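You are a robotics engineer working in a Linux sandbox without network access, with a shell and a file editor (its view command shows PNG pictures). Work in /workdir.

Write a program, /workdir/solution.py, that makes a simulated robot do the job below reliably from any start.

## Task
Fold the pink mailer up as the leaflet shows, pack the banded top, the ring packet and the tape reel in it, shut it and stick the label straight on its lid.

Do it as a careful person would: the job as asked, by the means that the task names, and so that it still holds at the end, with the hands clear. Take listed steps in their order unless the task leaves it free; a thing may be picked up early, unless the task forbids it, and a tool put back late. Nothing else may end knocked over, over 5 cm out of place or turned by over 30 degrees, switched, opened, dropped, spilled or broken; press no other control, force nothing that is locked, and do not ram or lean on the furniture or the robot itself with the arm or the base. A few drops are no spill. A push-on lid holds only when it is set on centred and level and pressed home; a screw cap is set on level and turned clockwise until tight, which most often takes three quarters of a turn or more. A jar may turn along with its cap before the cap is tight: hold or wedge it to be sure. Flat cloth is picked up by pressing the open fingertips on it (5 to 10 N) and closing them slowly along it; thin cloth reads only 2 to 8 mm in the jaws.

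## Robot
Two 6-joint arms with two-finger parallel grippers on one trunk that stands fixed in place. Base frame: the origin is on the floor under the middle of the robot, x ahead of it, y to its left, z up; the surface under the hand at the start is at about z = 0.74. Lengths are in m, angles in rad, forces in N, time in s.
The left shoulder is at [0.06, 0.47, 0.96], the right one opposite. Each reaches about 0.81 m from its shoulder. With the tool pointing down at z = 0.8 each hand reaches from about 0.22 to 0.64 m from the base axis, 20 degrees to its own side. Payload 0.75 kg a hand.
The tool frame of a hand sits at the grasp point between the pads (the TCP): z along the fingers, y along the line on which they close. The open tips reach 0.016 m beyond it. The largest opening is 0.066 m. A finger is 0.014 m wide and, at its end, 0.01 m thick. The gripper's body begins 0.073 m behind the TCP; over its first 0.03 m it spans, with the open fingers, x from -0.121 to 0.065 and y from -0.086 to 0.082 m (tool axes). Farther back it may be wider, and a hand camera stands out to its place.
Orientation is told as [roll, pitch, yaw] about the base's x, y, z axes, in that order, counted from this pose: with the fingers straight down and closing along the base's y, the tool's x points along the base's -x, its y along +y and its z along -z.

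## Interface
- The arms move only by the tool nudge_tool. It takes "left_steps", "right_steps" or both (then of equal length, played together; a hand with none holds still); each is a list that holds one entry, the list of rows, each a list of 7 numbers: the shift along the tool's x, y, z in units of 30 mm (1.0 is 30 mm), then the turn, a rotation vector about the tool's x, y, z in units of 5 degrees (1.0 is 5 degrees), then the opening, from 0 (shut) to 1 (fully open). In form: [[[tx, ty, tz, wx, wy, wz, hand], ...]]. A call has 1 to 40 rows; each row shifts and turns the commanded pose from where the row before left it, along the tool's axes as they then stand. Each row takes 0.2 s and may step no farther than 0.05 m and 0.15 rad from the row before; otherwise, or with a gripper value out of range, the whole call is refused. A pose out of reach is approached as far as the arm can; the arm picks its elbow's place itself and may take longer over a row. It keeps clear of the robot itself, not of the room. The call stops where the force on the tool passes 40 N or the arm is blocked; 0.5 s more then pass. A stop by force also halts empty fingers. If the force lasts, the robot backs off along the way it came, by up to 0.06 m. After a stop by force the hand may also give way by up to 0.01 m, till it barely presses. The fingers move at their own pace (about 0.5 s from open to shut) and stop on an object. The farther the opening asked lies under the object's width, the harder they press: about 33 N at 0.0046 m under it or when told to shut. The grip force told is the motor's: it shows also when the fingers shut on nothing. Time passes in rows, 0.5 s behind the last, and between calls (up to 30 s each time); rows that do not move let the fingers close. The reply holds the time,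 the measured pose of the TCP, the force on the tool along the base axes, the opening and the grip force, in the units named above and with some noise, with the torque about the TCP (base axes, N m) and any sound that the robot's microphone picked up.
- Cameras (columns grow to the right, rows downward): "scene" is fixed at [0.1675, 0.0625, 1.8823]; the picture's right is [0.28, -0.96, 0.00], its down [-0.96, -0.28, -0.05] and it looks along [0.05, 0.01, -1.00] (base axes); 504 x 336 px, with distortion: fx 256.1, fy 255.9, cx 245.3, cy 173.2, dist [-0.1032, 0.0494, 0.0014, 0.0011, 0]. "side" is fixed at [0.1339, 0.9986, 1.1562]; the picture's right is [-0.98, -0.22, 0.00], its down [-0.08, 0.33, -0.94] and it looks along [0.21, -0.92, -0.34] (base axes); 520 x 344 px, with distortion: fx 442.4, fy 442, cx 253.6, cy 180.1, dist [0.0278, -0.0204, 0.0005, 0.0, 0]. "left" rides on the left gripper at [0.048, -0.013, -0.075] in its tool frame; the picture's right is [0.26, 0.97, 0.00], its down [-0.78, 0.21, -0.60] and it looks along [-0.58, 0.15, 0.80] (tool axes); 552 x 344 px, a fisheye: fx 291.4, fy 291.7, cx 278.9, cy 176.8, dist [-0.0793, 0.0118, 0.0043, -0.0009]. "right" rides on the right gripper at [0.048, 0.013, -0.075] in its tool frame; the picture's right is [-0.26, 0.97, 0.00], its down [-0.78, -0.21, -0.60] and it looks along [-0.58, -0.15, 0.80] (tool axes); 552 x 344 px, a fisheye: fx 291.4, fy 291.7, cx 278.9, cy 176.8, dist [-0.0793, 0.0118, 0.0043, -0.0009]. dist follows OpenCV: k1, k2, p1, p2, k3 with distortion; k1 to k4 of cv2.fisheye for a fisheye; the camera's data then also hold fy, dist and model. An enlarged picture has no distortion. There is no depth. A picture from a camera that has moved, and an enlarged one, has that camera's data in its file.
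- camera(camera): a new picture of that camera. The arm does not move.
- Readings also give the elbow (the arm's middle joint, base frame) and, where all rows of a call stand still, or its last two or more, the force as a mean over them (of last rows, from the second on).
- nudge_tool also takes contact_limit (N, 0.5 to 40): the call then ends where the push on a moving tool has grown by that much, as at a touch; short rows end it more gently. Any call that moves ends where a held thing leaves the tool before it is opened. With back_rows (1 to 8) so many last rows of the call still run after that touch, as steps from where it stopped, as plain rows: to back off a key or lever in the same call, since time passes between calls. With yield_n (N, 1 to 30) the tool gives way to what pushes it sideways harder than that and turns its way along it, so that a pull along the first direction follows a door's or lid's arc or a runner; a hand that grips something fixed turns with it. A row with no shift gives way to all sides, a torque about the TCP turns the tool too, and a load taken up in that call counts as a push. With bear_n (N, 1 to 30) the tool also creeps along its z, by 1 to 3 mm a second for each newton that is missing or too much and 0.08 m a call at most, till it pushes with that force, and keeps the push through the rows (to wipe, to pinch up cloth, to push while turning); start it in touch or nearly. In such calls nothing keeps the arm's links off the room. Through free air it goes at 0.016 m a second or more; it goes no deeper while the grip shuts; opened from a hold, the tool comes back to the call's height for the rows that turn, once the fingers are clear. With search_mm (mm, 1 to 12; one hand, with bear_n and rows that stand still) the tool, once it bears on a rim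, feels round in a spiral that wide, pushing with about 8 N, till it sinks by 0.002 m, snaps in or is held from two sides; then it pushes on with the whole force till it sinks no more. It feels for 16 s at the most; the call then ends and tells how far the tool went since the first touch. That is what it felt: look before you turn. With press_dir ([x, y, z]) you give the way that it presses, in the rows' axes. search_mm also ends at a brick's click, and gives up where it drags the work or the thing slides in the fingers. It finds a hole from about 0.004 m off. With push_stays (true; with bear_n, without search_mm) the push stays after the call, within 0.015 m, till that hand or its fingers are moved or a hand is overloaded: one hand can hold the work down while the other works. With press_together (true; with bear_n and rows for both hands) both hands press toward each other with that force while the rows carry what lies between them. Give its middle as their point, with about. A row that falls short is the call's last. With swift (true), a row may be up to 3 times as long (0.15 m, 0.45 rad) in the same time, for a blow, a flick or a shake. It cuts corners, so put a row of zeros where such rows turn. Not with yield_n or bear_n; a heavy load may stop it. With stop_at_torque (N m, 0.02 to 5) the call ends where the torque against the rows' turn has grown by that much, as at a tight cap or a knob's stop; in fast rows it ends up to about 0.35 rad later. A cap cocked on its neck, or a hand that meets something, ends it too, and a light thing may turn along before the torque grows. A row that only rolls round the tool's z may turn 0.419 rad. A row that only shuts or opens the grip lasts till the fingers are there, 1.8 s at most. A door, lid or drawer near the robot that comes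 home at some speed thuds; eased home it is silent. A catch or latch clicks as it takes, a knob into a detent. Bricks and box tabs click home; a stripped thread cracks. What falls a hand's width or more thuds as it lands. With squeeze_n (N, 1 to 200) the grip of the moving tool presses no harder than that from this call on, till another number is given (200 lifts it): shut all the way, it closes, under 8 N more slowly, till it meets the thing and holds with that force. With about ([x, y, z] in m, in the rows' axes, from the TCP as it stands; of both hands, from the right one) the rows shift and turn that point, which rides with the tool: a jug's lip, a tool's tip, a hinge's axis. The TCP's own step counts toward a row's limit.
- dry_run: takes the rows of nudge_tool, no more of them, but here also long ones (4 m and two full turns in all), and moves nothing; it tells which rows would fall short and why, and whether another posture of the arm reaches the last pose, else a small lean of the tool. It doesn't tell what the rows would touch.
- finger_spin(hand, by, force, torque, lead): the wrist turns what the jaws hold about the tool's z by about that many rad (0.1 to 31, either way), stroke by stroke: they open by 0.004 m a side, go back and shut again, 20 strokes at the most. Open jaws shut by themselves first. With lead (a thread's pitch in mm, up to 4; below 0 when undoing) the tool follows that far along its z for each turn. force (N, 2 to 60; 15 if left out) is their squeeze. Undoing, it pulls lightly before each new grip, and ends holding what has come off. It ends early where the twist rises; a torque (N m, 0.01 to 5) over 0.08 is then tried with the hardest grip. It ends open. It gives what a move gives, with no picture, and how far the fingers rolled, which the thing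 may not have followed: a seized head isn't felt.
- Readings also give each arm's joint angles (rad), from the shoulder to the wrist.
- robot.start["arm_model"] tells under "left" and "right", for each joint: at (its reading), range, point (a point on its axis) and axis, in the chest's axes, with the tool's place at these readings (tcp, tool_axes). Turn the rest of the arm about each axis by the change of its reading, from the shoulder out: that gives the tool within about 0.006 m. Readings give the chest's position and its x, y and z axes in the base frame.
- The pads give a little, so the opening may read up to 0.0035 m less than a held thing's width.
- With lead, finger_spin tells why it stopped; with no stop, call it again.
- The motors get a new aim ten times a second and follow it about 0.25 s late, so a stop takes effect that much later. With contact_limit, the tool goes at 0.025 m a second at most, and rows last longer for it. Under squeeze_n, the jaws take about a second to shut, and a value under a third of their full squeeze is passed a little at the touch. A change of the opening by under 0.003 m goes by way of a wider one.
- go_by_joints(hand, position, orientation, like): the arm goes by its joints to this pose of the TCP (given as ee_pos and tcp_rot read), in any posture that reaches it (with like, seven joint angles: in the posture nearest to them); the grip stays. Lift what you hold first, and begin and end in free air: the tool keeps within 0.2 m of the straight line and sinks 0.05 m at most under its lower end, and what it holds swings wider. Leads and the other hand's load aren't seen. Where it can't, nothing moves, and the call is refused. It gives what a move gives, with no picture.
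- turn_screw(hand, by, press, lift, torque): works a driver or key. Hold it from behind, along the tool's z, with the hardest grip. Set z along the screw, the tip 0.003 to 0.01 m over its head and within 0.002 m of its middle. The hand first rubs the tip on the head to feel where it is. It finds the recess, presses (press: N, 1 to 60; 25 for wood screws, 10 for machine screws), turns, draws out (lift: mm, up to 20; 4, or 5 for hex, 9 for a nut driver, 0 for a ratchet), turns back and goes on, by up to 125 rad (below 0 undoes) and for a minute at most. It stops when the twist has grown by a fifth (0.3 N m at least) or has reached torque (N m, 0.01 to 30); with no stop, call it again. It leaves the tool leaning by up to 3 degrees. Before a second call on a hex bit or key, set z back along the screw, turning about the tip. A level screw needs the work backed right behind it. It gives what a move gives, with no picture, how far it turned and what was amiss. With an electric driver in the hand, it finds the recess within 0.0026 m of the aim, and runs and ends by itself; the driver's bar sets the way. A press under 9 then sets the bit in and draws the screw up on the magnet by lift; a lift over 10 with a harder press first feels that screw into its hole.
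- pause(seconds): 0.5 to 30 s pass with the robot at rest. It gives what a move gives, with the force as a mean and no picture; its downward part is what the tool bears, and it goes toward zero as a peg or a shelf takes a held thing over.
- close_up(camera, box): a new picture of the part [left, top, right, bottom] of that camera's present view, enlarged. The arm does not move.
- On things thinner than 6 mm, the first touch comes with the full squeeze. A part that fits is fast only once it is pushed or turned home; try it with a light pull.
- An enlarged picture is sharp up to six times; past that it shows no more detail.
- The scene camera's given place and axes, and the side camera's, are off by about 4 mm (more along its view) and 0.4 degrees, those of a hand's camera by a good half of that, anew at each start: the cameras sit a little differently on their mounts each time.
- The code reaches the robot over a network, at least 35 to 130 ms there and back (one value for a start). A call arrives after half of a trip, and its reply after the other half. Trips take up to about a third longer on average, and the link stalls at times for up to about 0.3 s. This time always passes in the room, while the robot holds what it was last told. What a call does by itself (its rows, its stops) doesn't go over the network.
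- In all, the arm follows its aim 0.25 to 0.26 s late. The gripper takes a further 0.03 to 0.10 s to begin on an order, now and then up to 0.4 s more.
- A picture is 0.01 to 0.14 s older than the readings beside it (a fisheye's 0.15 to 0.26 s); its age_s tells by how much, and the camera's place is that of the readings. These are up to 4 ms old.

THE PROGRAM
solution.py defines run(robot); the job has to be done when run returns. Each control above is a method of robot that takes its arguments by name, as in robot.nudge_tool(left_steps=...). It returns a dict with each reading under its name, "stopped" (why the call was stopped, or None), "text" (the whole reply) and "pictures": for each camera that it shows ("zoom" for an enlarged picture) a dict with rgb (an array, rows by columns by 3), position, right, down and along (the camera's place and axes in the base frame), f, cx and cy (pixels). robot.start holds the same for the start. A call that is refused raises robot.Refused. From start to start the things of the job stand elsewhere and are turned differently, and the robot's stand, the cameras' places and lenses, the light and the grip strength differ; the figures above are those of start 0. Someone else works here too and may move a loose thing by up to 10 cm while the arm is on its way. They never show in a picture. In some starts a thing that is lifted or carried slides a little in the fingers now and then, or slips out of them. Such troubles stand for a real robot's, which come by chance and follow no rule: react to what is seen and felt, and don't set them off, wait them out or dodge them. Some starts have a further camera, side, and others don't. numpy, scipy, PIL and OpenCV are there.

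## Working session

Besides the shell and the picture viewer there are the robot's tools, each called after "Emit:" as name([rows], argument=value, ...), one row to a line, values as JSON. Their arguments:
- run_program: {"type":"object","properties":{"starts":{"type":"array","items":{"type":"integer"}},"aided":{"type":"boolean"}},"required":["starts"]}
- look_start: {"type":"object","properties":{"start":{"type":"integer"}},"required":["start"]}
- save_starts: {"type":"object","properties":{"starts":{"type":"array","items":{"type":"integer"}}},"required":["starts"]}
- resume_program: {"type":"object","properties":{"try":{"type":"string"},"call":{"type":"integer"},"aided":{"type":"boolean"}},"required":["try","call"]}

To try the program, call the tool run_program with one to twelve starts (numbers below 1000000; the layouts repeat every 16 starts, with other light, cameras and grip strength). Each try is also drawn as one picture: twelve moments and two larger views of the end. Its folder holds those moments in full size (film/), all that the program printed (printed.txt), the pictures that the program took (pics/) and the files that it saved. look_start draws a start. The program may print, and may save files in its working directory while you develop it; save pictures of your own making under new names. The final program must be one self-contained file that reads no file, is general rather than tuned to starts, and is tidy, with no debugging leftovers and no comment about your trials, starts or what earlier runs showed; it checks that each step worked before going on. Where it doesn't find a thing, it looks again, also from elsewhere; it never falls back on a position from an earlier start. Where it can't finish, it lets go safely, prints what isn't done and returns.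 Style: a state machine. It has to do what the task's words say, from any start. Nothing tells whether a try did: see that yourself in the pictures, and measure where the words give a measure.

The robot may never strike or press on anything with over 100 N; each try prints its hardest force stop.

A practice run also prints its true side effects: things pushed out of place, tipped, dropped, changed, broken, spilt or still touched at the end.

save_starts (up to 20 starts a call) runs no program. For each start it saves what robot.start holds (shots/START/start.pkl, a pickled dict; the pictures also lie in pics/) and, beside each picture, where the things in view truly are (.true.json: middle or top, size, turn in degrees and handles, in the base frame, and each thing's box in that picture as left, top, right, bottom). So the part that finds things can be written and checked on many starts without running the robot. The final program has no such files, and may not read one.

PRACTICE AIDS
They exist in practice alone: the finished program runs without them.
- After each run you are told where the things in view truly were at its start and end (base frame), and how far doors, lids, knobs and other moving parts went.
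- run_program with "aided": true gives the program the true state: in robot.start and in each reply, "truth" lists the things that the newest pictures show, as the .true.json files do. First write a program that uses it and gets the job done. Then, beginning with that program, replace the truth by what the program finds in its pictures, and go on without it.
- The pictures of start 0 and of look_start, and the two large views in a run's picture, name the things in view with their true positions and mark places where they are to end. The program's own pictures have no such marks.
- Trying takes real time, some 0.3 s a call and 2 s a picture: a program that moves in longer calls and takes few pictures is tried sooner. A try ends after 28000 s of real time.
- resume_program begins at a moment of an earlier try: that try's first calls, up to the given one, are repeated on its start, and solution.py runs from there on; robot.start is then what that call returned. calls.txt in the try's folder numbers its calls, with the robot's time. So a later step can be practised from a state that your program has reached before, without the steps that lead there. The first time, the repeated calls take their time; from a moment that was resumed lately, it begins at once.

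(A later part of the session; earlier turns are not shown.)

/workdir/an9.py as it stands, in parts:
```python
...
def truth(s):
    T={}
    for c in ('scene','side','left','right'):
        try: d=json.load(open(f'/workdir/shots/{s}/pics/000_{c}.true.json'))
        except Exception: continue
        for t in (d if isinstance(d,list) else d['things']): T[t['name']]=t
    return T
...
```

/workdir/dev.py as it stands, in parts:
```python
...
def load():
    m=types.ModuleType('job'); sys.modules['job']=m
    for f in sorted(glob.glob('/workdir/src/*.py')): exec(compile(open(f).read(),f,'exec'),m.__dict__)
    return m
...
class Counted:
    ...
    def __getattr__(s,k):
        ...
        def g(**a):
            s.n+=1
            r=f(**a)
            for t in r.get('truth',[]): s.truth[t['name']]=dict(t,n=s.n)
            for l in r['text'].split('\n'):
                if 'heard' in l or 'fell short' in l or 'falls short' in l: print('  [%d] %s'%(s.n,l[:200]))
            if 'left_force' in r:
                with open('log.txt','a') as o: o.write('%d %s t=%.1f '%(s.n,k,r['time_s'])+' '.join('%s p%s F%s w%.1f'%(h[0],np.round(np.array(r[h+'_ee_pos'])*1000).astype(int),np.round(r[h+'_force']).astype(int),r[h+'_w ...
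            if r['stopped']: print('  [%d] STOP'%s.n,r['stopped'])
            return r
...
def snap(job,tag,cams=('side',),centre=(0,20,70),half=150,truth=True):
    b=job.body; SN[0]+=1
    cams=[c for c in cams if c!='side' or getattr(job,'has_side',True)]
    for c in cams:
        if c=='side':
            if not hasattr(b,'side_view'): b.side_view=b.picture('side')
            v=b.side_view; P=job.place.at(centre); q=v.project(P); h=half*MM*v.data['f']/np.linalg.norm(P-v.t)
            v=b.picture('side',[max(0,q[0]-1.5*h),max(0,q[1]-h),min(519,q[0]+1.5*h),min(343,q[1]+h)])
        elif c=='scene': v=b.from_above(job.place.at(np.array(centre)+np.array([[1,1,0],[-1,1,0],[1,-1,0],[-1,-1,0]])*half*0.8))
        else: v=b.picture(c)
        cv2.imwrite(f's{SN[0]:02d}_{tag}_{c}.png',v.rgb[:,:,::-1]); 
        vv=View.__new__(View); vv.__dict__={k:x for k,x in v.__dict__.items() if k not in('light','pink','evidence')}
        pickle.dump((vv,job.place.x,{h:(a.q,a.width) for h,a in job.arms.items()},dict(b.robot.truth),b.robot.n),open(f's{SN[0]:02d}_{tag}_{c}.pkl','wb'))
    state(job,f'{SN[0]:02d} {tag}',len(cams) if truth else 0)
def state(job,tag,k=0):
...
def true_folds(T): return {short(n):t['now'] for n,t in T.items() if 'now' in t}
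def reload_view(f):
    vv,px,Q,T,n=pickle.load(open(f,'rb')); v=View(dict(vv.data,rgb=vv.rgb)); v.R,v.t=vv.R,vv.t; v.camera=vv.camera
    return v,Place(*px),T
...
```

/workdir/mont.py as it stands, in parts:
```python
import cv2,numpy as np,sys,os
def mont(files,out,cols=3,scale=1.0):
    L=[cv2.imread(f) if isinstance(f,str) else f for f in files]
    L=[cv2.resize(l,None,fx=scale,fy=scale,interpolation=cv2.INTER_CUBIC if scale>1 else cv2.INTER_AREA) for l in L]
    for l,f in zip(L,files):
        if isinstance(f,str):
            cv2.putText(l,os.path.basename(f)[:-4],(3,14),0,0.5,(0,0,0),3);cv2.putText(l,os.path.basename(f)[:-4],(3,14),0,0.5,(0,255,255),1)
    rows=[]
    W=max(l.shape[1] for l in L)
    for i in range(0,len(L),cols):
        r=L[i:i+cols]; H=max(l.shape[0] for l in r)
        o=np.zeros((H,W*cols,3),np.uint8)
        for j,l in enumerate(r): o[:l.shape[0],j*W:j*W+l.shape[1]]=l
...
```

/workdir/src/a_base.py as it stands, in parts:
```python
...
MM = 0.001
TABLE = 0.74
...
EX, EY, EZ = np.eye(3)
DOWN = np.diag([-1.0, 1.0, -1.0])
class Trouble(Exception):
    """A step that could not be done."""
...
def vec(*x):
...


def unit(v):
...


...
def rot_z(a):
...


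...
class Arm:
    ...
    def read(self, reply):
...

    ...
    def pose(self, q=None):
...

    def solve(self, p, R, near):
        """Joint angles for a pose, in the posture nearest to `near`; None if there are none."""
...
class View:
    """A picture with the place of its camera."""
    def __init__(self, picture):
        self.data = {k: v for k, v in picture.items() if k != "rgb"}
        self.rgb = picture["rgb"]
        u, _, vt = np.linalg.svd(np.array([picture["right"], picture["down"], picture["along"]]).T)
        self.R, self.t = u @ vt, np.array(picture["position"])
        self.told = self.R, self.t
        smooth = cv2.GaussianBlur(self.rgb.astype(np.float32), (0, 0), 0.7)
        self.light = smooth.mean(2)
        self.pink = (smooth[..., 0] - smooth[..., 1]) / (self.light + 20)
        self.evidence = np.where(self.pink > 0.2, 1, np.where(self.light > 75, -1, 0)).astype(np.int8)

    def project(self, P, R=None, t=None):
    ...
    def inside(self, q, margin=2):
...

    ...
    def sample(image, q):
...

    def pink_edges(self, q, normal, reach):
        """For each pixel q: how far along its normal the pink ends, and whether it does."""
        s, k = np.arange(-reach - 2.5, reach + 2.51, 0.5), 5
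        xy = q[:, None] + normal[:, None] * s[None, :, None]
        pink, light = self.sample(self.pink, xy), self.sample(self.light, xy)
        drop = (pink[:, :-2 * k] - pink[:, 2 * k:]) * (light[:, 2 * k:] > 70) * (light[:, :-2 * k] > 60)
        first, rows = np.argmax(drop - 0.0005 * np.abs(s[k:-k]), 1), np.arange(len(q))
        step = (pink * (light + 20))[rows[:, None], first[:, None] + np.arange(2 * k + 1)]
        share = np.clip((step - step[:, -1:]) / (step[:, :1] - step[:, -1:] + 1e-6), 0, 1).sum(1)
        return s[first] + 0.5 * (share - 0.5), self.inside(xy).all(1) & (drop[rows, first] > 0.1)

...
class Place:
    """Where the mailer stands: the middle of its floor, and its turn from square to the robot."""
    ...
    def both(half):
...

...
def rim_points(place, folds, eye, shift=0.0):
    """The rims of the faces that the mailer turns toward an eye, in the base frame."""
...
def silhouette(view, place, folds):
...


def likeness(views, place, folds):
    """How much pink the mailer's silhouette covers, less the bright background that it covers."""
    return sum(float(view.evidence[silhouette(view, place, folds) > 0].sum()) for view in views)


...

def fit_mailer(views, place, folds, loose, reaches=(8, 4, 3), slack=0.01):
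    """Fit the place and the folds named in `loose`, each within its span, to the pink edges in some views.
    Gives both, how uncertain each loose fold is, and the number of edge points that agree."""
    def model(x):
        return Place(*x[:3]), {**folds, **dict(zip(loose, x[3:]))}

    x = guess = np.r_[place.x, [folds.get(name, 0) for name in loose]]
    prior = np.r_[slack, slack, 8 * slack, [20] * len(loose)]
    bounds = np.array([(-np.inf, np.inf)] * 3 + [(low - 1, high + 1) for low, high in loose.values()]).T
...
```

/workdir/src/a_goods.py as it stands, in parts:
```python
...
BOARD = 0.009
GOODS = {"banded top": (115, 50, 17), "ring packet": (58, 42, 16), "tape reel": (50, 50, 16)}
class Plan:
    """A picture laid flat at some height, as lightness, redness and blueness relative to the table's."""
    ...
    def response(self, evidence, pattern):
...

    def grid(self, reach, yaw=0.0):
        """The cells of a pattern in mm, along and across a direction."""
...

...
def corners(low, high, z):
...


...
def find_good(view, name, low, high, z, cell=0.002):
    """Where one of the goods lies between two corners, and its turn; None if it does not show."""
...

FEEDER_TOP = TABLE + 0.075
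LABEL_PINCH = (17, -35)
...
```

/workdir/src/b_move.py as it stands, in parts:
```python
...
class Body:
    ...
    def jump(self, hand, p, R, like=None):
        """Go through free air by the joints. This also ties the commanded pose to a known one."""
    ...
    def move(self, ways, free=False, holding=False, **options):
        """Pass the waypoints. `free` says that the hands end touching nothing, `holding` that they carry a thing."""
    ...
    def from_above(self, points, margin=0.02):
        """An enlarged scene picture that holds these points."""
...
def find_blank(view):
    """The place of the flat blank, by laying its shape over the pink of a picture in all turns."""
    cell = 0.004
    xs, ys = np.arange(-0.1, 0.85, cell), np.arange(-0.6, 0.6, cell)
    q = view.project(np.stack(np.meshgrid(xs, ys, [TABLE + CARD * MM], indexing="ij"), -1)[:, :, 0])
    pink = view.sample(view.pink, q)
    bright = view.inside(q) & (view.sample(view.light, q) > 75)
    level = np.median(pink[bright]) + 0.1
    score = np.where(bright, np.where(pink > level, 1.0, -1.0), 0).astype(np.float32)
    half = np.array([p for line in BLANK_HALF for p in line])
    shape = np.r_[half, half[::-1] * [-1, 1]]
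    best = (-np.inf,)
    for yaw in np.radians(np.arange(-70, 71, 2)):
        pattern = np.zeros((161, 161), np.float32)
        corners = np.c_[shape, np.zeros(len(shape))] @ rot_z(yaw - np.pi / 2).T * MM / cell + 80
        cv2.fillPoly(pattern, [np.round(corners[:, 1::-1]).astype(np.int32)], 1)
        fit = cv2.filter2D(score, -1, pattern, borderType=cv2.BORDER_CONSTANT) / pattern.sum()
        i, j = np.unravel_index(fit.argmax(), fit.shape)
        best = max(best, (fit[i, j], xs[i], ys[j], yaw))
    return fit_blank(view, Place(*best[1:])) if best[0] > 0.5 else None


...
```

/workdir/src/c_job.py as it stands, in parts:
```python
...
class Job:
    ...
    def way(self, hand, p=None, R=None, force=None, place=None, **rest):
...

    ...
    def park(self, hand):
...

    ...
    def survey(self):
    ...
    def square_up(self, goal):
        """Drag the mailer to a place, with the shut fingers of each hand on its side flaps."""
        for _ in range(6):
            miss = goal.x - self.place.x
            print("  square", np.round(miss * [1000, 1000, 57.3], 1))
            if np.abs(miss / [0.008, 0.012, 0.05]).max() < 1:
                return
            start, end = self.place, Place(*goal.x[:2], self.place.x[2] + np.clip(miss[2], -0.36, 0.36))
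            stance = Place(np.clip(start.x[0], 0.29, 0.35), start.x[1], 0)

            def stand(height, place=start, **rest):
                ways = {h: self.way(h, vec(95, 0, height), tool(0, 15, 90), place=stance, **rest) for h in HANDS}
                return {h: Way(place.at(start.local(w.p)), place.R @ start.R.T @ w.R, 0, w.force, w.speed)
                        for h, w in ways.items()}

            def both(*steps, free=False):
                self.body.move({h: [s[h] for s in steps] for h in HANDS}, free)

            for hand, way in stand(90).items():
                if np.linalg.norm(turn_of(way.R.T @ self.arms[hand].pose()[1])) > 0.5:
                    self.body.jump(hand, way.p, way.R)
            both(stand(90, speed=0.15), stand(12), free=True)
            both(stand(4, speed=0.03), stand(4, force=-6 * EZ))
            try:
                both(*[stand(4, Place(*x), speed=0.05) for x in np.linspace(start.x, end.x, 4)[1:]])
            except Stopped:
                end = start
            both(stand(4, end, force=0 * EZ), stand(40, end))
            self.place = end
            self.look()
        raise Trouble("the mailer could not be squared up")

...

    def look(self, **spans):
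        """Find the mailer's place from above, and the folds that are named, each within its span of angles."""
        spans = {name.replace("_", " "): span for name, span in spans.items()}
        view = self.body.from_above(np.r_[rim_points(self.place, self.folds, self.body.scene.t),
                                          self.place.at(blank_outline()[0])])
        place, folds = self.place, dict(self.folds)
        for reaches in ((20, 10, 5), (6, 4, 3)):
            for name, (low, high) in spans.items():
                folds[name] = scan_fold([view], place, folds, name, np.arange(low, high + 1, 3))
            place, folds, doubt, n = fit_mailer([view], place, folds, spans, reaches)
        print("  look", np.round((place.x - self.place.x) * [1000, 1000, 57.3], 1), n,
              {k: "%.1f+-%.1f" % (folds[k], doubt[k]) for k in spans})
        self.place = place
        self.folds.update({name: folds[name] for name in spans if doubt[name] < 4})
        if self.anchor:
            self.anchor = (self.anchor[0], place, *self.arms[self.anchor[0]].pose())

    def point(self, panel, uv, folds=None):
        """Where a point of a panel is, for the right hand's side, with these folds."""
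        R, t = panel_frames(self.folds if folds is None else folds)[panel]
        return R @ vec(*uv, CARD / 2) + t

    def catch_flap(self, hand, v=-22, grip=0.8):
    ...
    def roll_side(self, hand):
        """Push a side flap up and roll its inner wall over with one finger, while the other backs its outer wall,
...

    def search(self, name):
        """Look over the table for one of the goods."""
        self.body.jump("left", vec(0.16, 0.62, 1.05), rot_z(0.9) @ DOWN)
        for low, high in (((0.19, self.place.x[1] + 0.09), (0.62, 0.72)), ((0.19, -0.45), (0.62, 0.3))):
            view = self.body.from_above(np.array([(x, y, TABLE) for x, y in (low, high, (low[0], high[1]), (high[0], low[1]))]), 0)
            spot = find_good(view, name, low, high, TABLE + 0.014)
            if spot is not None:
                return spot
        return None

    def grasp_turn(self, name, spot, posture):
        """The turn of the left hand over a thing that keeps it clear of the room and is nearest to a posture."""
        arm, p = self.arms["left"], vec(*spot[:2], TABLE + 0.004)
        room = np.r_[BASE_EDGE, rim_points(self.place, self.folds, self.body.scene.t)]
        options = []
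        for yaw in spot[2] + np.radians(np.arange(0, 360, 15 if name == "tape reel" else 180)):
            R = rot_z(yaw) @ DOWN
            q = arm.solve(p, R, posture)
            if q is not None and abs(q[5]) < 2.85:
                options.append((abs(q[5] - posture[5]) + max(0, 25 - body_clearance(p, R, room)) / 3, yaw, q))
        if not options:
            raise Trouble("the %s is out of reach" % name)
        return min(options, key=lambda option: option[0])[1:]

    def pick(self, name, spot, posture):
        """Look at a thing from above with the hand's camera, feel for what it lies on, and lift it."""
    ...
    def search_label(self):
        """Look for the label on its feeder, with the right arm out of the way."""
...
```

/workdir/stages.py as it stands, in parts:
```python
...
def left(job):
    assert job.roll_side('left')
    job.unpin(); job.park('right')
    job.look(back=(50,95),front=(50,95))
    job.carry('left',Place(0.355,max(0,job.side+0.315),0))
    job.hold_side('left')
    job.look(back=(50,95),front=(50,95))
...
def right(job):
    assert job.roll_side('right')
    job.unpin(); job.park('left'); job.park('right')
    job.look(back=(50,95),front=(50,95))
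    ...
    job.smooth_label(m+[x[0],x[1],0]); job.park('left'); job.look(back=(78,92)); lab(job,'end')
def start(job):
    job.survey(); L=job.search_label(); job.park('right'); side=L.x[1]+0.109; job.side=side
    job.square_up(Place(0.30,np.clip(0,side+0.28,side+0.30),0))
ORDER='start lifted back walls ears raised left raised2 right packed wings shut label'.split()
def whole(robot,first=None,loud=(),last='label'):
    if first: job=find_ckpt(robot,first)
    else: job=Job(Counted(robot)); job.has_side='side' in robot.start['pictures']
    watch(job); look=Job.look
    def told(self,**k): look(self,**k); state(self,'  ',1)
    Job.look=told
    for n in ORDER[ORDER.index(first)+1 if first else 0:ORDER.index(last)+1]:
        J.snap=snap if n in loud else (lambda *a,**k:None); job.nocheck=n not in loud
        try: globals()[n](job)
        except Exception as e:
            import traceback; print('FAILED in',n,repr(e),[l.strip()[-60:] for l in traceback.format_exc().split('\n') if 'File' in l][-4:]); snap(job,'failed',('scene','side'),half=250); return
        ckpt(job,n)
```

View /workdir/v/a.png

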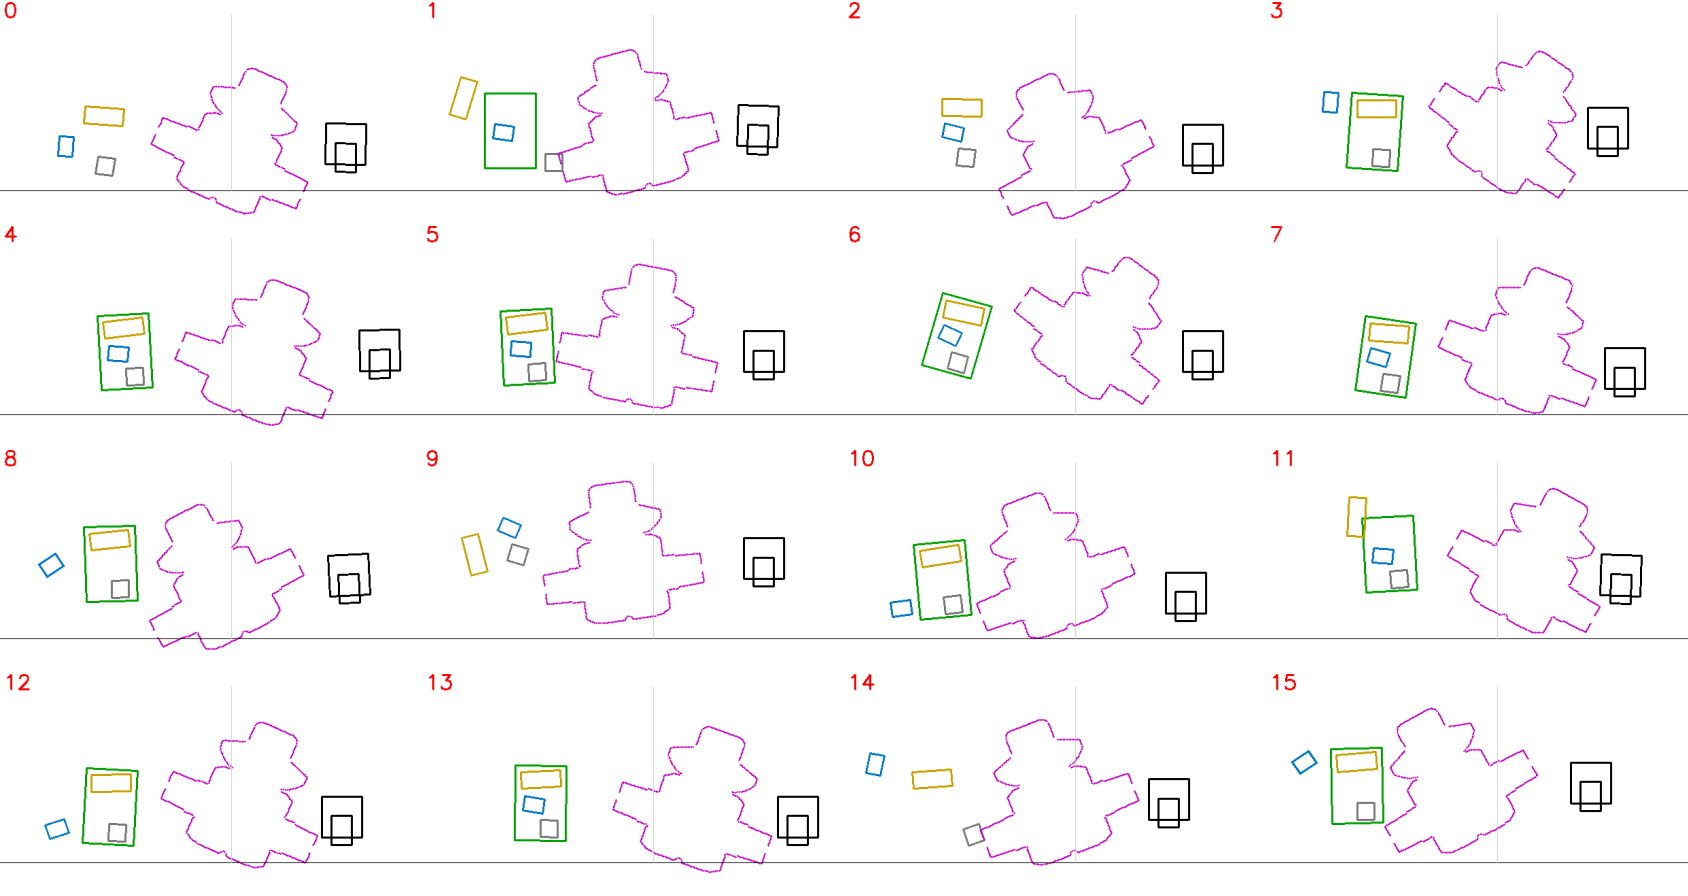

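```bash
cd /workdir && python3 - <<'E'
p='src/a_base.py'; s=open(p).read()
old=s[s.index("def fit_mailer("):]
new='''def boundary(view, place, folds):
    """The pixels of the rim points, their outward normals, and which of them lie on the silhouette's edge."""
    mask, P = silhouette(view, place, folds).astype(np.float32), rim_points(place, folds, view.t, 0.5)
    q = view.project(P)
    along = view.project(rim_points(place, folds, view.t, 0.7)) - q
    normal = unit(np.c_[along[:, 1], -along[:, 0]])
    ahead, behind = (view.sample(mask, q + s * 3 * normal) for s in (1, -1))
    return q, normal * np.sign(behind - ahead)[:, None], (np.abs(behind - ahead) > 0.9) & view.inside(q)


def agreement(view, place, folds):
    """The share of the silhouette's edge, of what is not hidden, that has pink inside it and none outside."""
    q, normal, edge = boundary(view, place, folds)
    step = 5 * MM * view.data["f"] / np.linalg.norm(view.t - place.origin)
    inner, outer = (np.round(view.sample(view.evidence, q[edge] + s * step * normal[edge])) for s in (-1, 1))
    good, bad = (inner > 0) & (outer < 0), (inner < 0) | (outer > 0)
    return good.sum() / (good.sum() + bad.sum() + 5)


def find_mailer(view, place, folds):
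    """The place, within 0.15 m and 45 degrees of a given one, where the mailer's silhouette covers the pink best."""
    evidence = cv2.resize(view.evidence.astype(np.float32), None, fx=0.5, fy=0.5, interpolation=cv2.INTER_AREA)
    middle = place.at((0, 0, 40))
    pixels = (view.project(middle + 0.01 * np.array([EX, EY])) - view.project(middle)) / 0.01 / 2
    reach = int(0.15 * np.linalg.norm(pixels[0]))
    evidence = cv2.copyMakeBorder(evidence, *[reach] * 4, cv2.BORDER_CONSTANT, value=0)
    best = (-np.inf,)
    for yaw in place.x[2] + np.radians(np.arange(-45, 46, 3)):
        mask = silhouette(view, Place(*place.x[:2], yaw), folds).astype(np.float32)
        score = cv2.matchTemplate(evidence, cv2.resize(mask, None, fx=0.5, fy=0.5, interpolation=cv2.INTER_AREA), cv2.TM_CCORR)
        _, top, _, at = cv2.minMaxLoc(score)
        best = max(best, (top, *(place.x[:2] + np.linalg.solve(pixels.T, vec(*at) - reach)), yaw))
    return Place(*best[1:])


def fit_mailer(view, place, folds, loose, reaches):
    """Fit the place and the folds named in `loose`, each within its span, to the pink edges in a view.
    Gives both, and how uncertain each loose fold is."""
    def model(x):
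        return Place(*x[:3]), {**folds, **dict(zip(loose, x[3:]))}

    x = guess = np.r_[place.x, [folds[name] for name in loose]]
    prior = np.r_[0.01, 0.01, 0.08, [20] * len(loose)]
    bounds = np.array([(-np.inf, np.inf)] * 3 + [(low - 1, high + 1) for low, high in loose.values()]).T
    for reach in reaches:
        q, normal, edge = boundary(view, *model(x))
        shift, seen = view.pink_edges(q, normal, reach)
        seen &= edge
        found, normal = (q + normal * shift[:, None])[seen], normal[seen]

        def misfit(y):
            return np.r_[((view.project(rim_points(*model(y), view.t, 0.5)[seen]) - found) * normal).sum(1),
                         (y - guess) / prior * 0.5]

        fit = least_squares(misfit, x, bounds=bounds, loss="cauchy", f_scale=max(reach / 5, 0.7), x_scale=prior, max_nfev=12)
        x = fit.x
    doubt = np.sqrt(np.diag(np.linalg.inv(fit.jac.T @ fit.jac + np.diag(0.01 / prior ** 2))))
    return *model(x), dict(zip(loose, doubt[3:]))


def measure_mailer(view, place, folds, spans):
    """The mailer's place near a given one, its folds with those in `spans` measured where they show, and how well it fits."""
    fitted = dict(folds)
    for reaches in ((20, 10, 5), (6, 4, 3)):
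        for name, (low, high) in spans.items():
            fitted[name] = max(np.arange(low, high + 1, 3), key=lambda a: likeness(view, place, {**fitted, name: a}))
        place, fitted, doubt = fit_mailer(view, place, fitted, spans, reaches)
    return place, {**folds, **{name: fitted[name] for name in spans if doubt[name] < 5}}, agreement(view, place, fitted)
'''
s=s.replace(old,new)
old=s[s.index("def likeness("):s.index("def boundary(")]
s=s.replace(old,'''def likeness(view, place, folds):
    """How much pink the mailer's silhouette covers, less the bright background that it covers."""
    return float(view.evidence[silhouette(view, place, folds) > 0].sum())


''')
open(p,'w').write(s)

p='src/c_job.py'; s=open(p).read()
old=s[s.index("    def look(self"):s.index("    def point(self")]
new='''    def look(self, **spans):
        """Find the mailer's place from above, and the folds that are named, each within its span of angles."""
        spans = {name.replace("_", " "): span for name, span in spans.items()}

        def picture(place, margin):
            return self.body.from_above(np.r_[rim_points(place, self.folds, self.body.scene.t),
                                              rim_points(place, {**self.folds, **{k: s[0] for k, s in spans.items()}}, self.body.scene.t)], margin)

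        place, folds, fit = measure_mailer(picture(self.place, 0.05), self.place, self.folds, spans)
        if fit < 0.75:
            rough = find_mailer(picture(self.place, 0.16), self.place, self.folds)
            print("  wide", round(fit, 2), np.round((rough.x - self.place.x) * [1000, 1000, 57.3], 1))
            place, folds, fit = max((place, folds, fit), measure_mailer(picture(rough, 0.05), rough, self.folds, spans),
                                    key=lambda found: found[2])
        print("  look", np.round((place.x - self.place.x) * [1000, 1000, 57.3], 1), round(fit, 2),
              {k: round(float(folds.get(k, -99))) for k in spans})
        self.place, self.folds = place, folds
        if self.anchor:
            self.anchor = (self.anchor[0], place, *self.arms[self.anchor[0]].pose())
        return fit

'''
s=s.replace(old,new)
s=s.replace('''            start, end = self.place, Place(*goal.x[:2], self.place.x[2] + np.clip(miss[2], -0.36, 0.36))
''','''            start, end = self.place, Place(*goal.x[:2], self.place.x[2] + np.clip(miss[2], -0.36, 0.36))
            lag = np.clip(end.x - start.x, [-0.009, -0.004, -0.035], [0.009, 0.004, 0.035])
''')
s=s.replace('''np.linspace(start.x, end.x, 4)[1:]])
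            except Stopped:
                end = start
            both(stand(4, end, force=0 * EZ), stand(40, end))''','''np.linspace(start.x, end.x + lag, 4)[1:]])
            except Stopped:
                end = start
            both(stand(4, end, force=0 * EZ), stand(40, end))''')
old=s[s.index("    def search(self, name)"):s.index("    def grasp_turn(")]
new='''    def goods_views(self):
        """Pictures of the table, first its left side, with the left arm out of the way; each with its corners."""
        self.body.jump("left", vec(0.16, 0.62, 1.05), rot_z(0.9) @ DOWN)
        for low, high in (((0.19, 0.14), (0.62, 0.72)), ((0.19, -0.35), (0.62, 0.3))):
            yield self.body.from_above(corners(low, high, TABLE), 0), low, high

    def search(self, name):
        """Look over the table for one of the goods."""
        for view, low, high in self.goods_views():
            spot = find_good(view, name, low, high, TABLE + 0.014)
            if spot is not None:
                return spot
        return None

    def make_room(self):
        """Choose the line on which the blank fits between the feeder and the board, and move goods that are in the way."""
        label = self.search_label()
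        self.park("right")
        if label is None:
            raise Trouble("the label was not found")
        self.feeder = label.at(corners((-60, -20), (60, 100), 0))[:, 1].max()
        for _ in range(4):
            view, low, high = next(self.goods_views())
            plan = Plan(view, low, high, TABLE + BOARD, 0.003)
            self.line = np.clip(board_edge(plan) - 0.275, self.feeder + 0.25, np.clip(0, self.feeder + 0.28, self.feeder + 0.3))
            spots = {name: find_good(view, name, low, high, TABLE + 0.014) for name in GOODS}
            spots = {name: spot for name, spot in spots.items() if spot is not None}
            near = [name for name, spot in spots.items() if footprint(name, spot)[:, 1].min() < self.line + 0.268]
            print("  room", round(self.feeder, 3), round(board_edge(plan), 3), round(self.line, 3), list(spots), near)
            if not near:
                return
            self.move_aside(near[0], spots, plan)
        raise Trouble("the goods could not be moved out of the mailer's way")

    def move_aside(self, name, spots, plan):
        spot = spots.pop(name)
        goal = free_spot(plan, name, spot, spots, self.line + 0.29)
        if self.pick(name, spot, vec(1, 0.5, 1.5, 0, 1, 0)):
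            self.body.move({"left": [Way(goal + 0.1 * EZ), Way(goal + 0.02 * EZ), Way(goal + 0.002 * EZ, speed=0.03)]}, holding=True)
            self.body.move({"left": [Way(grip=1, rows=3), Way(rows=2), Way(goal + 0.12 * EZ)]}, free=True)

'''
s=s.replace(old,new)
open(p,'w').write(s)

p='src/a_goods.py'; s=open(p).read()
s=s.replace('''FEEDER_TOP =''','''def board_edge(plan):
    """The least y at which the green board shows."""
    green = cv2.erode(((plan.red < -0.18) & (plan.blue < 0) & plan.seen).astype(np.uint8), np.ones((3, 3), np.uint8))
    columns = np.flatnonzero(green[plan.xs < 0.5].sum(0) > 2)
    return plan.ys[columns[0] - 1] if len(columns) else np.inf


def footprint(name, spot):
    half = vec(*GOODS[name][:2]) * MM / 2
    return corners(-half, half, 0) @ rot_z(spot[2]).T + vec(*spot[:2], 0)


def free_spot(plan, name, spot, others, least_y):
    """The level, empty place nearest to a thing at which it lies beyond `least_y` and there is room for the fingers."""
    radius = np.hypot(*GOODS[name][:2]) * MM / 2
    disc = np.hypot(*plan.grid(radius / MM + 8)) < radius / MM + 8
    green = plan.response(plan.red < -0.18, disc / disc.sum())
    bare = plan.response((np.abs(plan.red) < 0.1) & (np.abs(plan.blue) < 0.1), disc / disc.sum())
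    x, y = np.meshgrid(plan.xs, plan.ys, indexing="ij")
    cost = np.hypot(x - spot[0], y - spot[1]) + 3 * (1 - np.maximum(green, bare))
    for other, at in others.items():
        cost += 5 * np.maximum(0, radius + np.hypot(*GOODS[other][:2]) * MM / 2 + 0.02 - np.hypot(x - at[0], y - at[1]))
    cost[(y < least_y + radius) | (y > 0.58) | (x < 0.28) | (x > 0.5)] = np.inf
    i, j = np.unravel_index(cost.argmin(), cost.shape)
    return vec(x[i, j], y[i, j], TABLE + 0.003 + BOARD * (green[i, j] > 0.1))


FEEDER_TOP =''')
open(p,'w').write(s)

p='stages.py'; s=open(p).read()
old=s[s.index("def start(job)"):s.index("ORDER=")]
s=s.replace(old,'''def start(job):
    job.survey(); job.make_room(); job.park('left'); job.look()
    job.square_up(Place(0.30,job.line,0))
''')
s=s.replace("job.side+0.315","job.feeder+0.315")
s=s.replace("assert job.roll_side('left')","print('  click',job.roll_side('left'))").replace("assert job.roll_side('right')","print('  click',job.roll_side('right'))")
s=s.replace("""    if first: job=find_ckpt""","""    out=sys.stdout; sys.stdout=open('notes.txt','w',buffering=1)
    if first: job=find_ckpt""")
s=s.replace("def told(self,**k): look(self,**k); state(self,'  ',1)","def told(self,**k): r=look(self,**k); state(self,'  ',1); return r")
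open(p,'w').write(s)
p='dev.py'; s=open(p).read()
s=s.replace("cams=[c for c in cams if c!='side' or getattr(job,'has_side',True)]","cams=[c for c in cams if c!='side' or getattr(job,'has_side',True)] or ['scene']")
s=s.replace("""            for t in r.get('truth',[]): s.truth[t['name']]=dict(t,n=s.n)
""","""            for t in r.get('truth',[]):
                o=s.truth.get(t['name']); s.truth[t['name']]=dict(t,n=s.n)
                if o and 'mailer' not in t['name'] and np.linalg.norm(np.subtract(o['centre'],t['centre']))>0.012: print('  [%d] MOVED'%s.n,t['name'],o['centre'],o['n'],t['centre'],t['yaw'],t['tilt'])
""")
s=s.replace("        pickle.dump((vv,job","        if c!='side': pickle.dump((vv,job")
open(p,'w').write(s)
E
cat > t11.py <<'E'
from dev import *
from an9 import truth
for s in range(16):
    st=pickle.load(open(f'shots/{s}/start.pkl','rb')); v=View(st['pictures']['scene']); T=truth(s)
    low,high=(0.19,0.14),(0.62,0.72); plan=Plan(v,low,high,TABLE+BOARD,0.003)
    sp={n:vec(*T[n]['centre'][:2],np.radians(T[n]['yaw'])) for n in GOODS}; r=sp.pop('tape reel')
    m=T['pink mailer']; pl=Place(*m['centre'][:2],np.radians(m['yaw']+90)); g=find_mailer(v,Place(*(pl.x+[0.06,-0.07,0.3])),{})
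    print(s,round(board_edge(plan),3),free_spot(plan,'tape reel',r,sp,0.33),(g.x-pl.x)*[1000,1000,57],round(agreement(v,g,{}),2))
for f in sorted(glob.glob('runs/08[3-9]*/s*_scene.pkl')):
    v,pl,T=reload_view(f); fo=true_folds(T); t=time.time() if 0 else 0
    p2,f2,a=measure_mailer(v,pl,fo,{}); g=find_mailer(v,Place(*(pl.x+[0.02,-0.03,0.3])),fo)
    print(f,round(a,2),(p2.x-pl.x)*[1000,1000,57],(g.x-pl.x)*[1000,1000,57],round(agreement(v,Place(*(pl.x+[0.012,0,0])),fo),2))
E
python3 t11.py
```

```text
0 0.317 [0.4   0.503 0.743] [-121.62    23.903   49.93 ] 0.04
1 0.362 [0.289 0.404 0.752] [-88.47  -31.457  61.868] 0.03
2 0.26 [0.496 0.428 0.743] [-15.955   1.731  -0.807] 0.66
3 0.293 [0.28  0.491 0.743] [ 4.917  2.689 -0.807] 0.6
4 0.242 [0.292 0.431 0.743] [ 3.895  1.537 -0.807] 0.44
5 0.287 [0.289 0.473 0.743] [  5.072 -13.474  -0.807] 0.51
6 0.266 [0.28  0.437 0.743] [ 5.473 10.639 -0.807] 0.95
7 0.257 [0.28  0.446 0.743] [  1.912 -18.162   2.177] 0.57
8 0.281 [0.319 0.467 0.743] [ 8.35  -3.964 -0.807] 0.61
9 0.35 [0.349 0.398 0.743] [-2.214 17.336 -0.807] 0.28
10 0.308 [0.361 0.5   0.743] [ 7.139 -6.213 -0.807] 0.31
11 0.245 [0.28  0.401 0.743] [-1.382 -5.583 -0.807] 0.63
12 0.29 [0.364 0.476 0.743] [ 2.922 -0.912 -0.807] 0.47
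13 0.257 [0.28  0.446 0.743] [-86.356 -21.592 -21.699] 0.09
14 0.347 [0.28  0.533 0.743] [-130.485  -66.461   55.899] 0.06
15 0.341 [0.313 0.524 0.743] [ -85.742 -106.884   46.945] 0.03
runs/083_start5/s07_wings_scene.pkl 0.9 [-0.153 -0.579  0.142] [-4.853  0.916  2.177] 0.35
runs/083_start5/s18_shut_scene.pkl 0.23 [-25.277  -1.37   -6.99 ] [-53.646  -4.826  58.883] 0.1
runs/084_start5/s11_shut_scene.pkl 0.9 [0.573 0.944 0.19 ] [ 1.587 -1.052 -0.807] 0.33
runs/087_start5/s01_hover_scene.pkl 0.52 [ 0.222 -1.259 -0.129] [-0.706 -2.323 -0.807] 0.22
runs/087_start5/s02_low_scene.pkl 0.51 [ 0.193 -1.151 -0.22 ] [-0.706 -2.323 -0.807] 0.22
runs/087_start5/s03_down_scene.pkl 0.53 [ 0.293 -1.087 -0.076] [-0.706 -2.323 -0.807] 0.22
runs/087_start5/s04_tack_scene.pkl 0.52 [ 1.922 -1.831 -1.624] [-7.459 -0.061  5.162] 0.1
runs/087_start5/s05_open_scene.pkl 0.49 [ 1.785 -2.051 -1.445] [-7.627 -1.19   5.162] 0.1
runs/087_start5/s06_out8_scene.pkl 0.5 [ 1.638 -2.027 -1.436] [-7.627 -1.19   5.162] 0.1
runs/087_start5/s07_out16_scene.pkl 0.52 [ 2.117 -2.03  -1.612] [-7.627 -1.19   5.162] 0.1
runs/087_start5/s08_out30_scene.pkl 0.48 [-0.897 -2.363  0.348] [-6.306 -0.25   5.162] 0.1
runs/087_start5/s09_off_scene.pkl 0.62 [ 0.032 -1.06  -0.085] [-0.539 -1.194 -0.807] 0.25
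runs/088_start5/s01_laid_scene.pkl 0.51 [ 0.621 -2.748  0.026] [-9.755  0.311  8.146] 0.12
runs/088_start5/s02_end_scene.pkl 0.66 [-0.133  0.219  0.465] [-0.388 -0.033 -0.807] 0.31
runs/089_start0/s01_failed_scene.pkl 0.92 [-1.116  1.285  0.742] [-3.533  3.896  2.177] 0.12
runs/089_start3/s01_failed_scene.pkl 0.98 [ 0.161 -0.128  0.076] [-0.965 -2.575 -0.807] 0.17
runs/089_start5/s01_failed_scene.pkl 0.98 [0.283 0.092 0.02 ] [-0.348  0.98  -0.807] 0.2
runs/089_start9/s01_failed_scene.pkl 0.95 [-0.304 -0.348  0.031] [-1.429  2.498 -0.807] 0.24
```

```bash
cd /workdir && cat > t12.py <<'E'
from dev import *
from an9 import truth
from mont import mont
L=[]
for s in range(16):
    st=pickle.load(open(f'shots/{s}/start.pkl','rb')); v=View(st['pictures']['scene']); T=truth(s)
    m=T['pink mailer']; pl=Place(*m['centre'][:2],np.radians(m['yaw']+90))
    mask=silhouette(v,pl,{}); inn=cv2.erode(mask,np.ones((5,5)))>0; out=(cv2.dilate(mask,np.ones((15,15)))>0)&~(cv2.dilate(mask,np.ones((7,7)))>0)
    b=v.light>75
    print(s,'pink',np.percentile(v.pink[inn&b],[5,50]).round(2),'table',np.percentile(v.pink[out&b],[50,95]).round(2),'light',np.percentile(v.light[inn&b],[50]).round(),np.percentile(v.light[out&b],[5,50]).round(), 'dark pinkish',((v.pink>0.2)&(v.light<75)).mean().round(3))
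    if s in(0,1,13,14,15,5): L+=[v.rgb[:,:,::-1].copy(),cv2.cvtColor((v.evidence*127+127).astype(np.uint8),cv2.COLOR_GRAY2BGR)]
mont(L,'v/a.png',4,0.8)
E
python3 t12.py
```

```text
0 pink [-0.01  0.18] table [0.   0.01] light [147.] [ 81. 210.] dark pinkish 0.086
1 pink [0.01 0.19] table [0.02 0.04] light [168.] [ 83. 224.] dark pinkish 0.055
2 pink [0.02 0.3 ] table [0.05 0.1 ] light [154.] [ 97. 189.] dark pinkish 0.044
3 pink [0.08 0.27] table [0.02 0.05] light [139.] [116. 188.] dark pinkish 0.054
4 pink [0.05 0.26] table [0.02 0.05] light [168.] [ 79. 208.] dark pinkish 0.041
5 pink [0.13 0.25] table [0.01 0.05] light [165.] [ 82. 179.] dark pinkish 0.048
6 pink [0.03 0.26] table [0.04 0.07] light [180.] [172. 214.] dark pinkish 0.015
7 pink [0.12 0.28] table [0.05 0.09] light [194.] [ 82. 203.] dark pinkish 0.068
8 pink [0.15 0.3 ] table [0.04 0.11] light [146.] [108. 185.] dark pinkish 0.03
9 pink [0.05 0.2 ] table [0.03 0.18] light [198.] [103. 226.] dark pinkish 0.043
10 pink [0.06 0.2 ] table [0.05 0.07] light [195.] [ 85. 217.] dark pinkish 0.055
11 pink [0.03 0.28] table [0.03 0.14] light [144.] [ 90. 194.] dark pinkish 0.042
12 pink [0.14 0.33] table [0.06 0.1 ] light [163.] [ 86. 198.] dark pinkish 0.049
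13 pink [0.15 0.22] table [0.02 0.05] light [193.] [ 87. 227.] dark pinkish 0.05
14 pink [0.13 0.18] table [0.02 0.04] light [208.] [ 90. 231.] dark pinkish 0.085
15 pink [0.06 0.18] table [-0.02  0.11] light [173.] [ 84. 204.] dark pinkish 0.065
```

View /workdir/v/a.png

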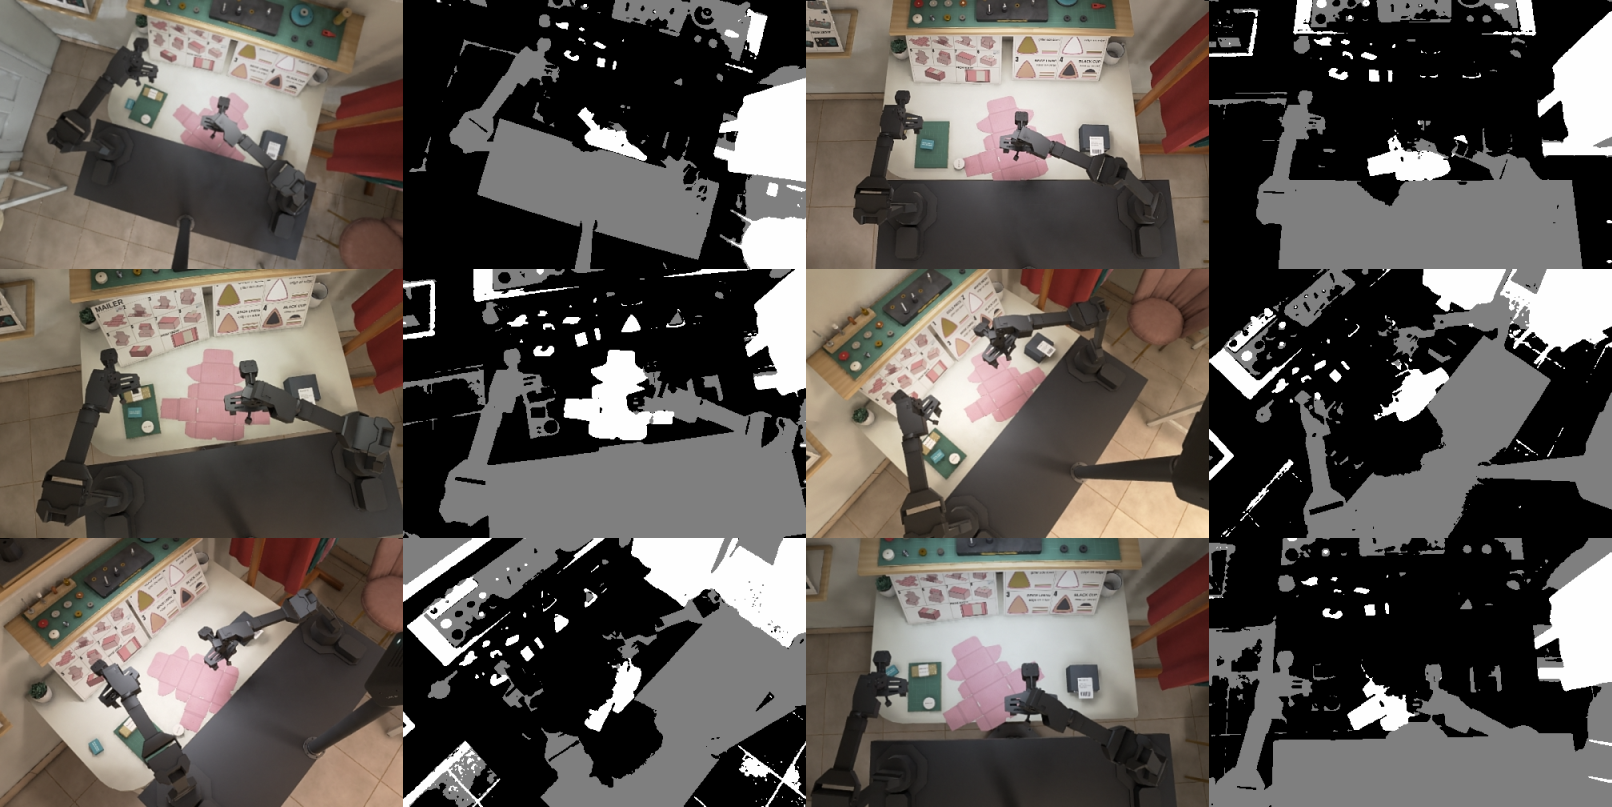

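```bash
cd /workdir && python3 - <<'E'
p='src/a_base.py'; s=open(p).read()
s=s.replace('''        self.evidence = np.where(self.pink > 0.2, 1, np.where(self.light > 75, -1, 0)).astype(np.int8)
''','''        self.dark = 0.47 * np.percentile(self.light, 88)
        bright = self.light > self.dark
        excess = self.pink - np.percentile(self.pink[self.light > 1.6 * self.dark], 20)
        pink = excess > np.interp(self.light / self.dark, [0.9, 1.2, 1.7], [0.25, 0.16, 0.085])
        self.evidence = np.where(pink, 1.0, -1.0 * bright).astype(np.float32)
''')
s=s.replace("(light[:, 2 * k:] > 70) * (light[:, :-2 * k] > 60)","(light[:, 2 * k:] > 0.9 * self.dark) * (light[:, :-2 * k] > 0.75 * self.dark)")
s=s.replace("(drop[rows, first] > 0.1)","(drop[rows, first] > 0.075)")
s=s.replace("cv2.resize(view.evidence.astype(np.float32), None","cv2.resize(view.evidence, None")
open(p,'w').write(s)
p='src/b_move.py'; s=open(p).read()
old=s[s.index("    pink = view.sample(view.pink, q)"):s.index("    half = np.array([p for line")]
s=s.replace(old,"    score = (view.sample(view.evidence, q) * view.inside(q)).astype(np.float32)\n")
open(p,'w').write(s)
E
cat >> t12.py <<'E'
for s in range(16):
    st=pickle.load(open(f'shots/{s}/start.pkl','rb')); v=View(st['pictures']['scene']); T=truth(s)
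    m=T['pink mailer']; pl=Place(*m['centre'][:2],np.radians(m['yaw']+90)); g=find_blank(v)
    print(s,v.t,round(v.data['f']),'side' in st['pictures'],g and (g.x-pl.x)*[1000,1000,57])
E
python3 t12.py | tail -16; python3 t11.py | cut -c1-110 | awk 'NR<=16{print $0} NR>16{print $1,$2}' | tr '\n' ';' | cut -c1-2500
```

```text
0 [0.168 0.062 1.882] 256 True None
1 [-0.029  0.109  2.193] 413 True [ 1.205 11.089  0.059]
2 [0.055 0.262 2.155] 403 True [-12.855  -3.288  -0.31 ]
3 [0.164 0.239 1.837] 259 True [6.332 6.44  0.243]
4 [-0.08   0.224  2.106] 413 True [10.719  4.956 -0.149]
5 [0.166 0.145 1.847] 327 True [ 1.188 -8.508 -0.407]
6 [ 0.166 -0.049  1.854] 394 True [ 3.965 11.937 -0.507]
7 [0.173 0.281 1.802] 265 True [  4.904 -10.684   0.933]
8 [0.2   0.18  1.911] 315 True [ 6.946 -0.474  0.011]
9 [0.191 0.176 1.874] 371 True [ 4.83  12.543 -0.157]
10 [0.172 0.088 1.893] 293 True [ 8.29  -6.052  0.076]
11 [0.191 0.192 1.841] 297 True [-0.796 -0.303 -0.221]
12 [0.144 0.23  1.873] 272 True [-1.16   1.999  0.083]
13 [0.055 0.217 1.81 ] 272 True [ 4.613 -4.372  0.615]
14 [-0.047  0.517  2.129] 413 True [ 5.815 -3.354 -0.31 ]
15 [0.248 0.07  1.89 ] 330 True [-7.311 -1.604 -0.093]
0 0.317 [0.4   0.503 0.743] [-0.306 12.502 -0.807] 0.82;1 0.362 [0.289 0.404 0.752] [ 0.189  9.542 -0.807] 0.82;2 0.26 [0.496 0.428 0.743] [-10.901  -3.741  -0.807] 0.71;3 0.293 [0.28  0.491 0.743] [ 4.917  2.689 -0.807] 0.66;4 0.242 [0.292 0.431 0.743] [13.734  3.981 -0.807] 0.77;5 0.287 [0.289 0.473 0.743] [  5.072 -13.474  -0.807] 0.4;6 0.266 [0.28  0.437 0.743] [ 5.473 10.639 -0.807] 0.97;7 0.257 [0.28  0.446 0.743] [  1.912 -18.162   2.177] 0.63;8 0.281 [0.319 0.467 0.743] [ 8.35  -3.964 -0.807] 0.7;9 0.35 [0.349 0.398 0.743] [ 3.662 15.188 -0.807] 0.82;10 0.308 [0.361 0.5   0.743] [ 7.139 -6.213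 -0.807] 0.77;11 0.245 [0.28  0.401 0.743] [-1.382 -5.583 -0.807] 0.6;12 0.29 [0.364 0.476 0.743] [-2.084  6.467 -0.807] 0.82;13 0.257 [0.28  0.446 0.743] [  1.267 -10.353   2.177] 0.59;14 0.347 [0.28  0.533 0.743] [ 4.891  2.26  -0.807] 0.57;15 0.341 [0.313 0.524 0.743] [-7.417 -0.155 -0.807] 0.89;runs/083_start5/s07_wings_scene.pkl 0.88;runs/083_start5/s18_shut_scene.pkl 0.18;runs/084_start5/s11_shut_scene.pkl 0.93;runs/087_start5/s01_hover_scene.pkl 0.52;runs/087_start5/s02_low_scene.pkl 0.52;runs/087_start5/s03_down_scene.pkl 0.5;runs/087_start5/s04_tack_scene.pkl 0.47;runs/087_start5/s05_open_scene.pkl 0.47;runs/087_start5/s06_out8_scene.pkl 0.46;runs/087_start5/s07_out16_scene.pkl 0.47;runs/087_start5/s08_out30_scene.pkl 0.41;runs/087_start5/s09_off_scene.pkl 0.62;runs/088_start5/s01_laid_scene.pkl 0.47;runs/088_start5/s02_end_scene.pkl 0.67;runs/089_start0/s01_failed_scene.pkl 0.91;runs/089_start3/s01_failed_scene.pkl 0.98;runs/089_start5/s01_failed_scene.pkl 0.98;runs/089_start9/s01_failed_scene.pkl 0.98;
```

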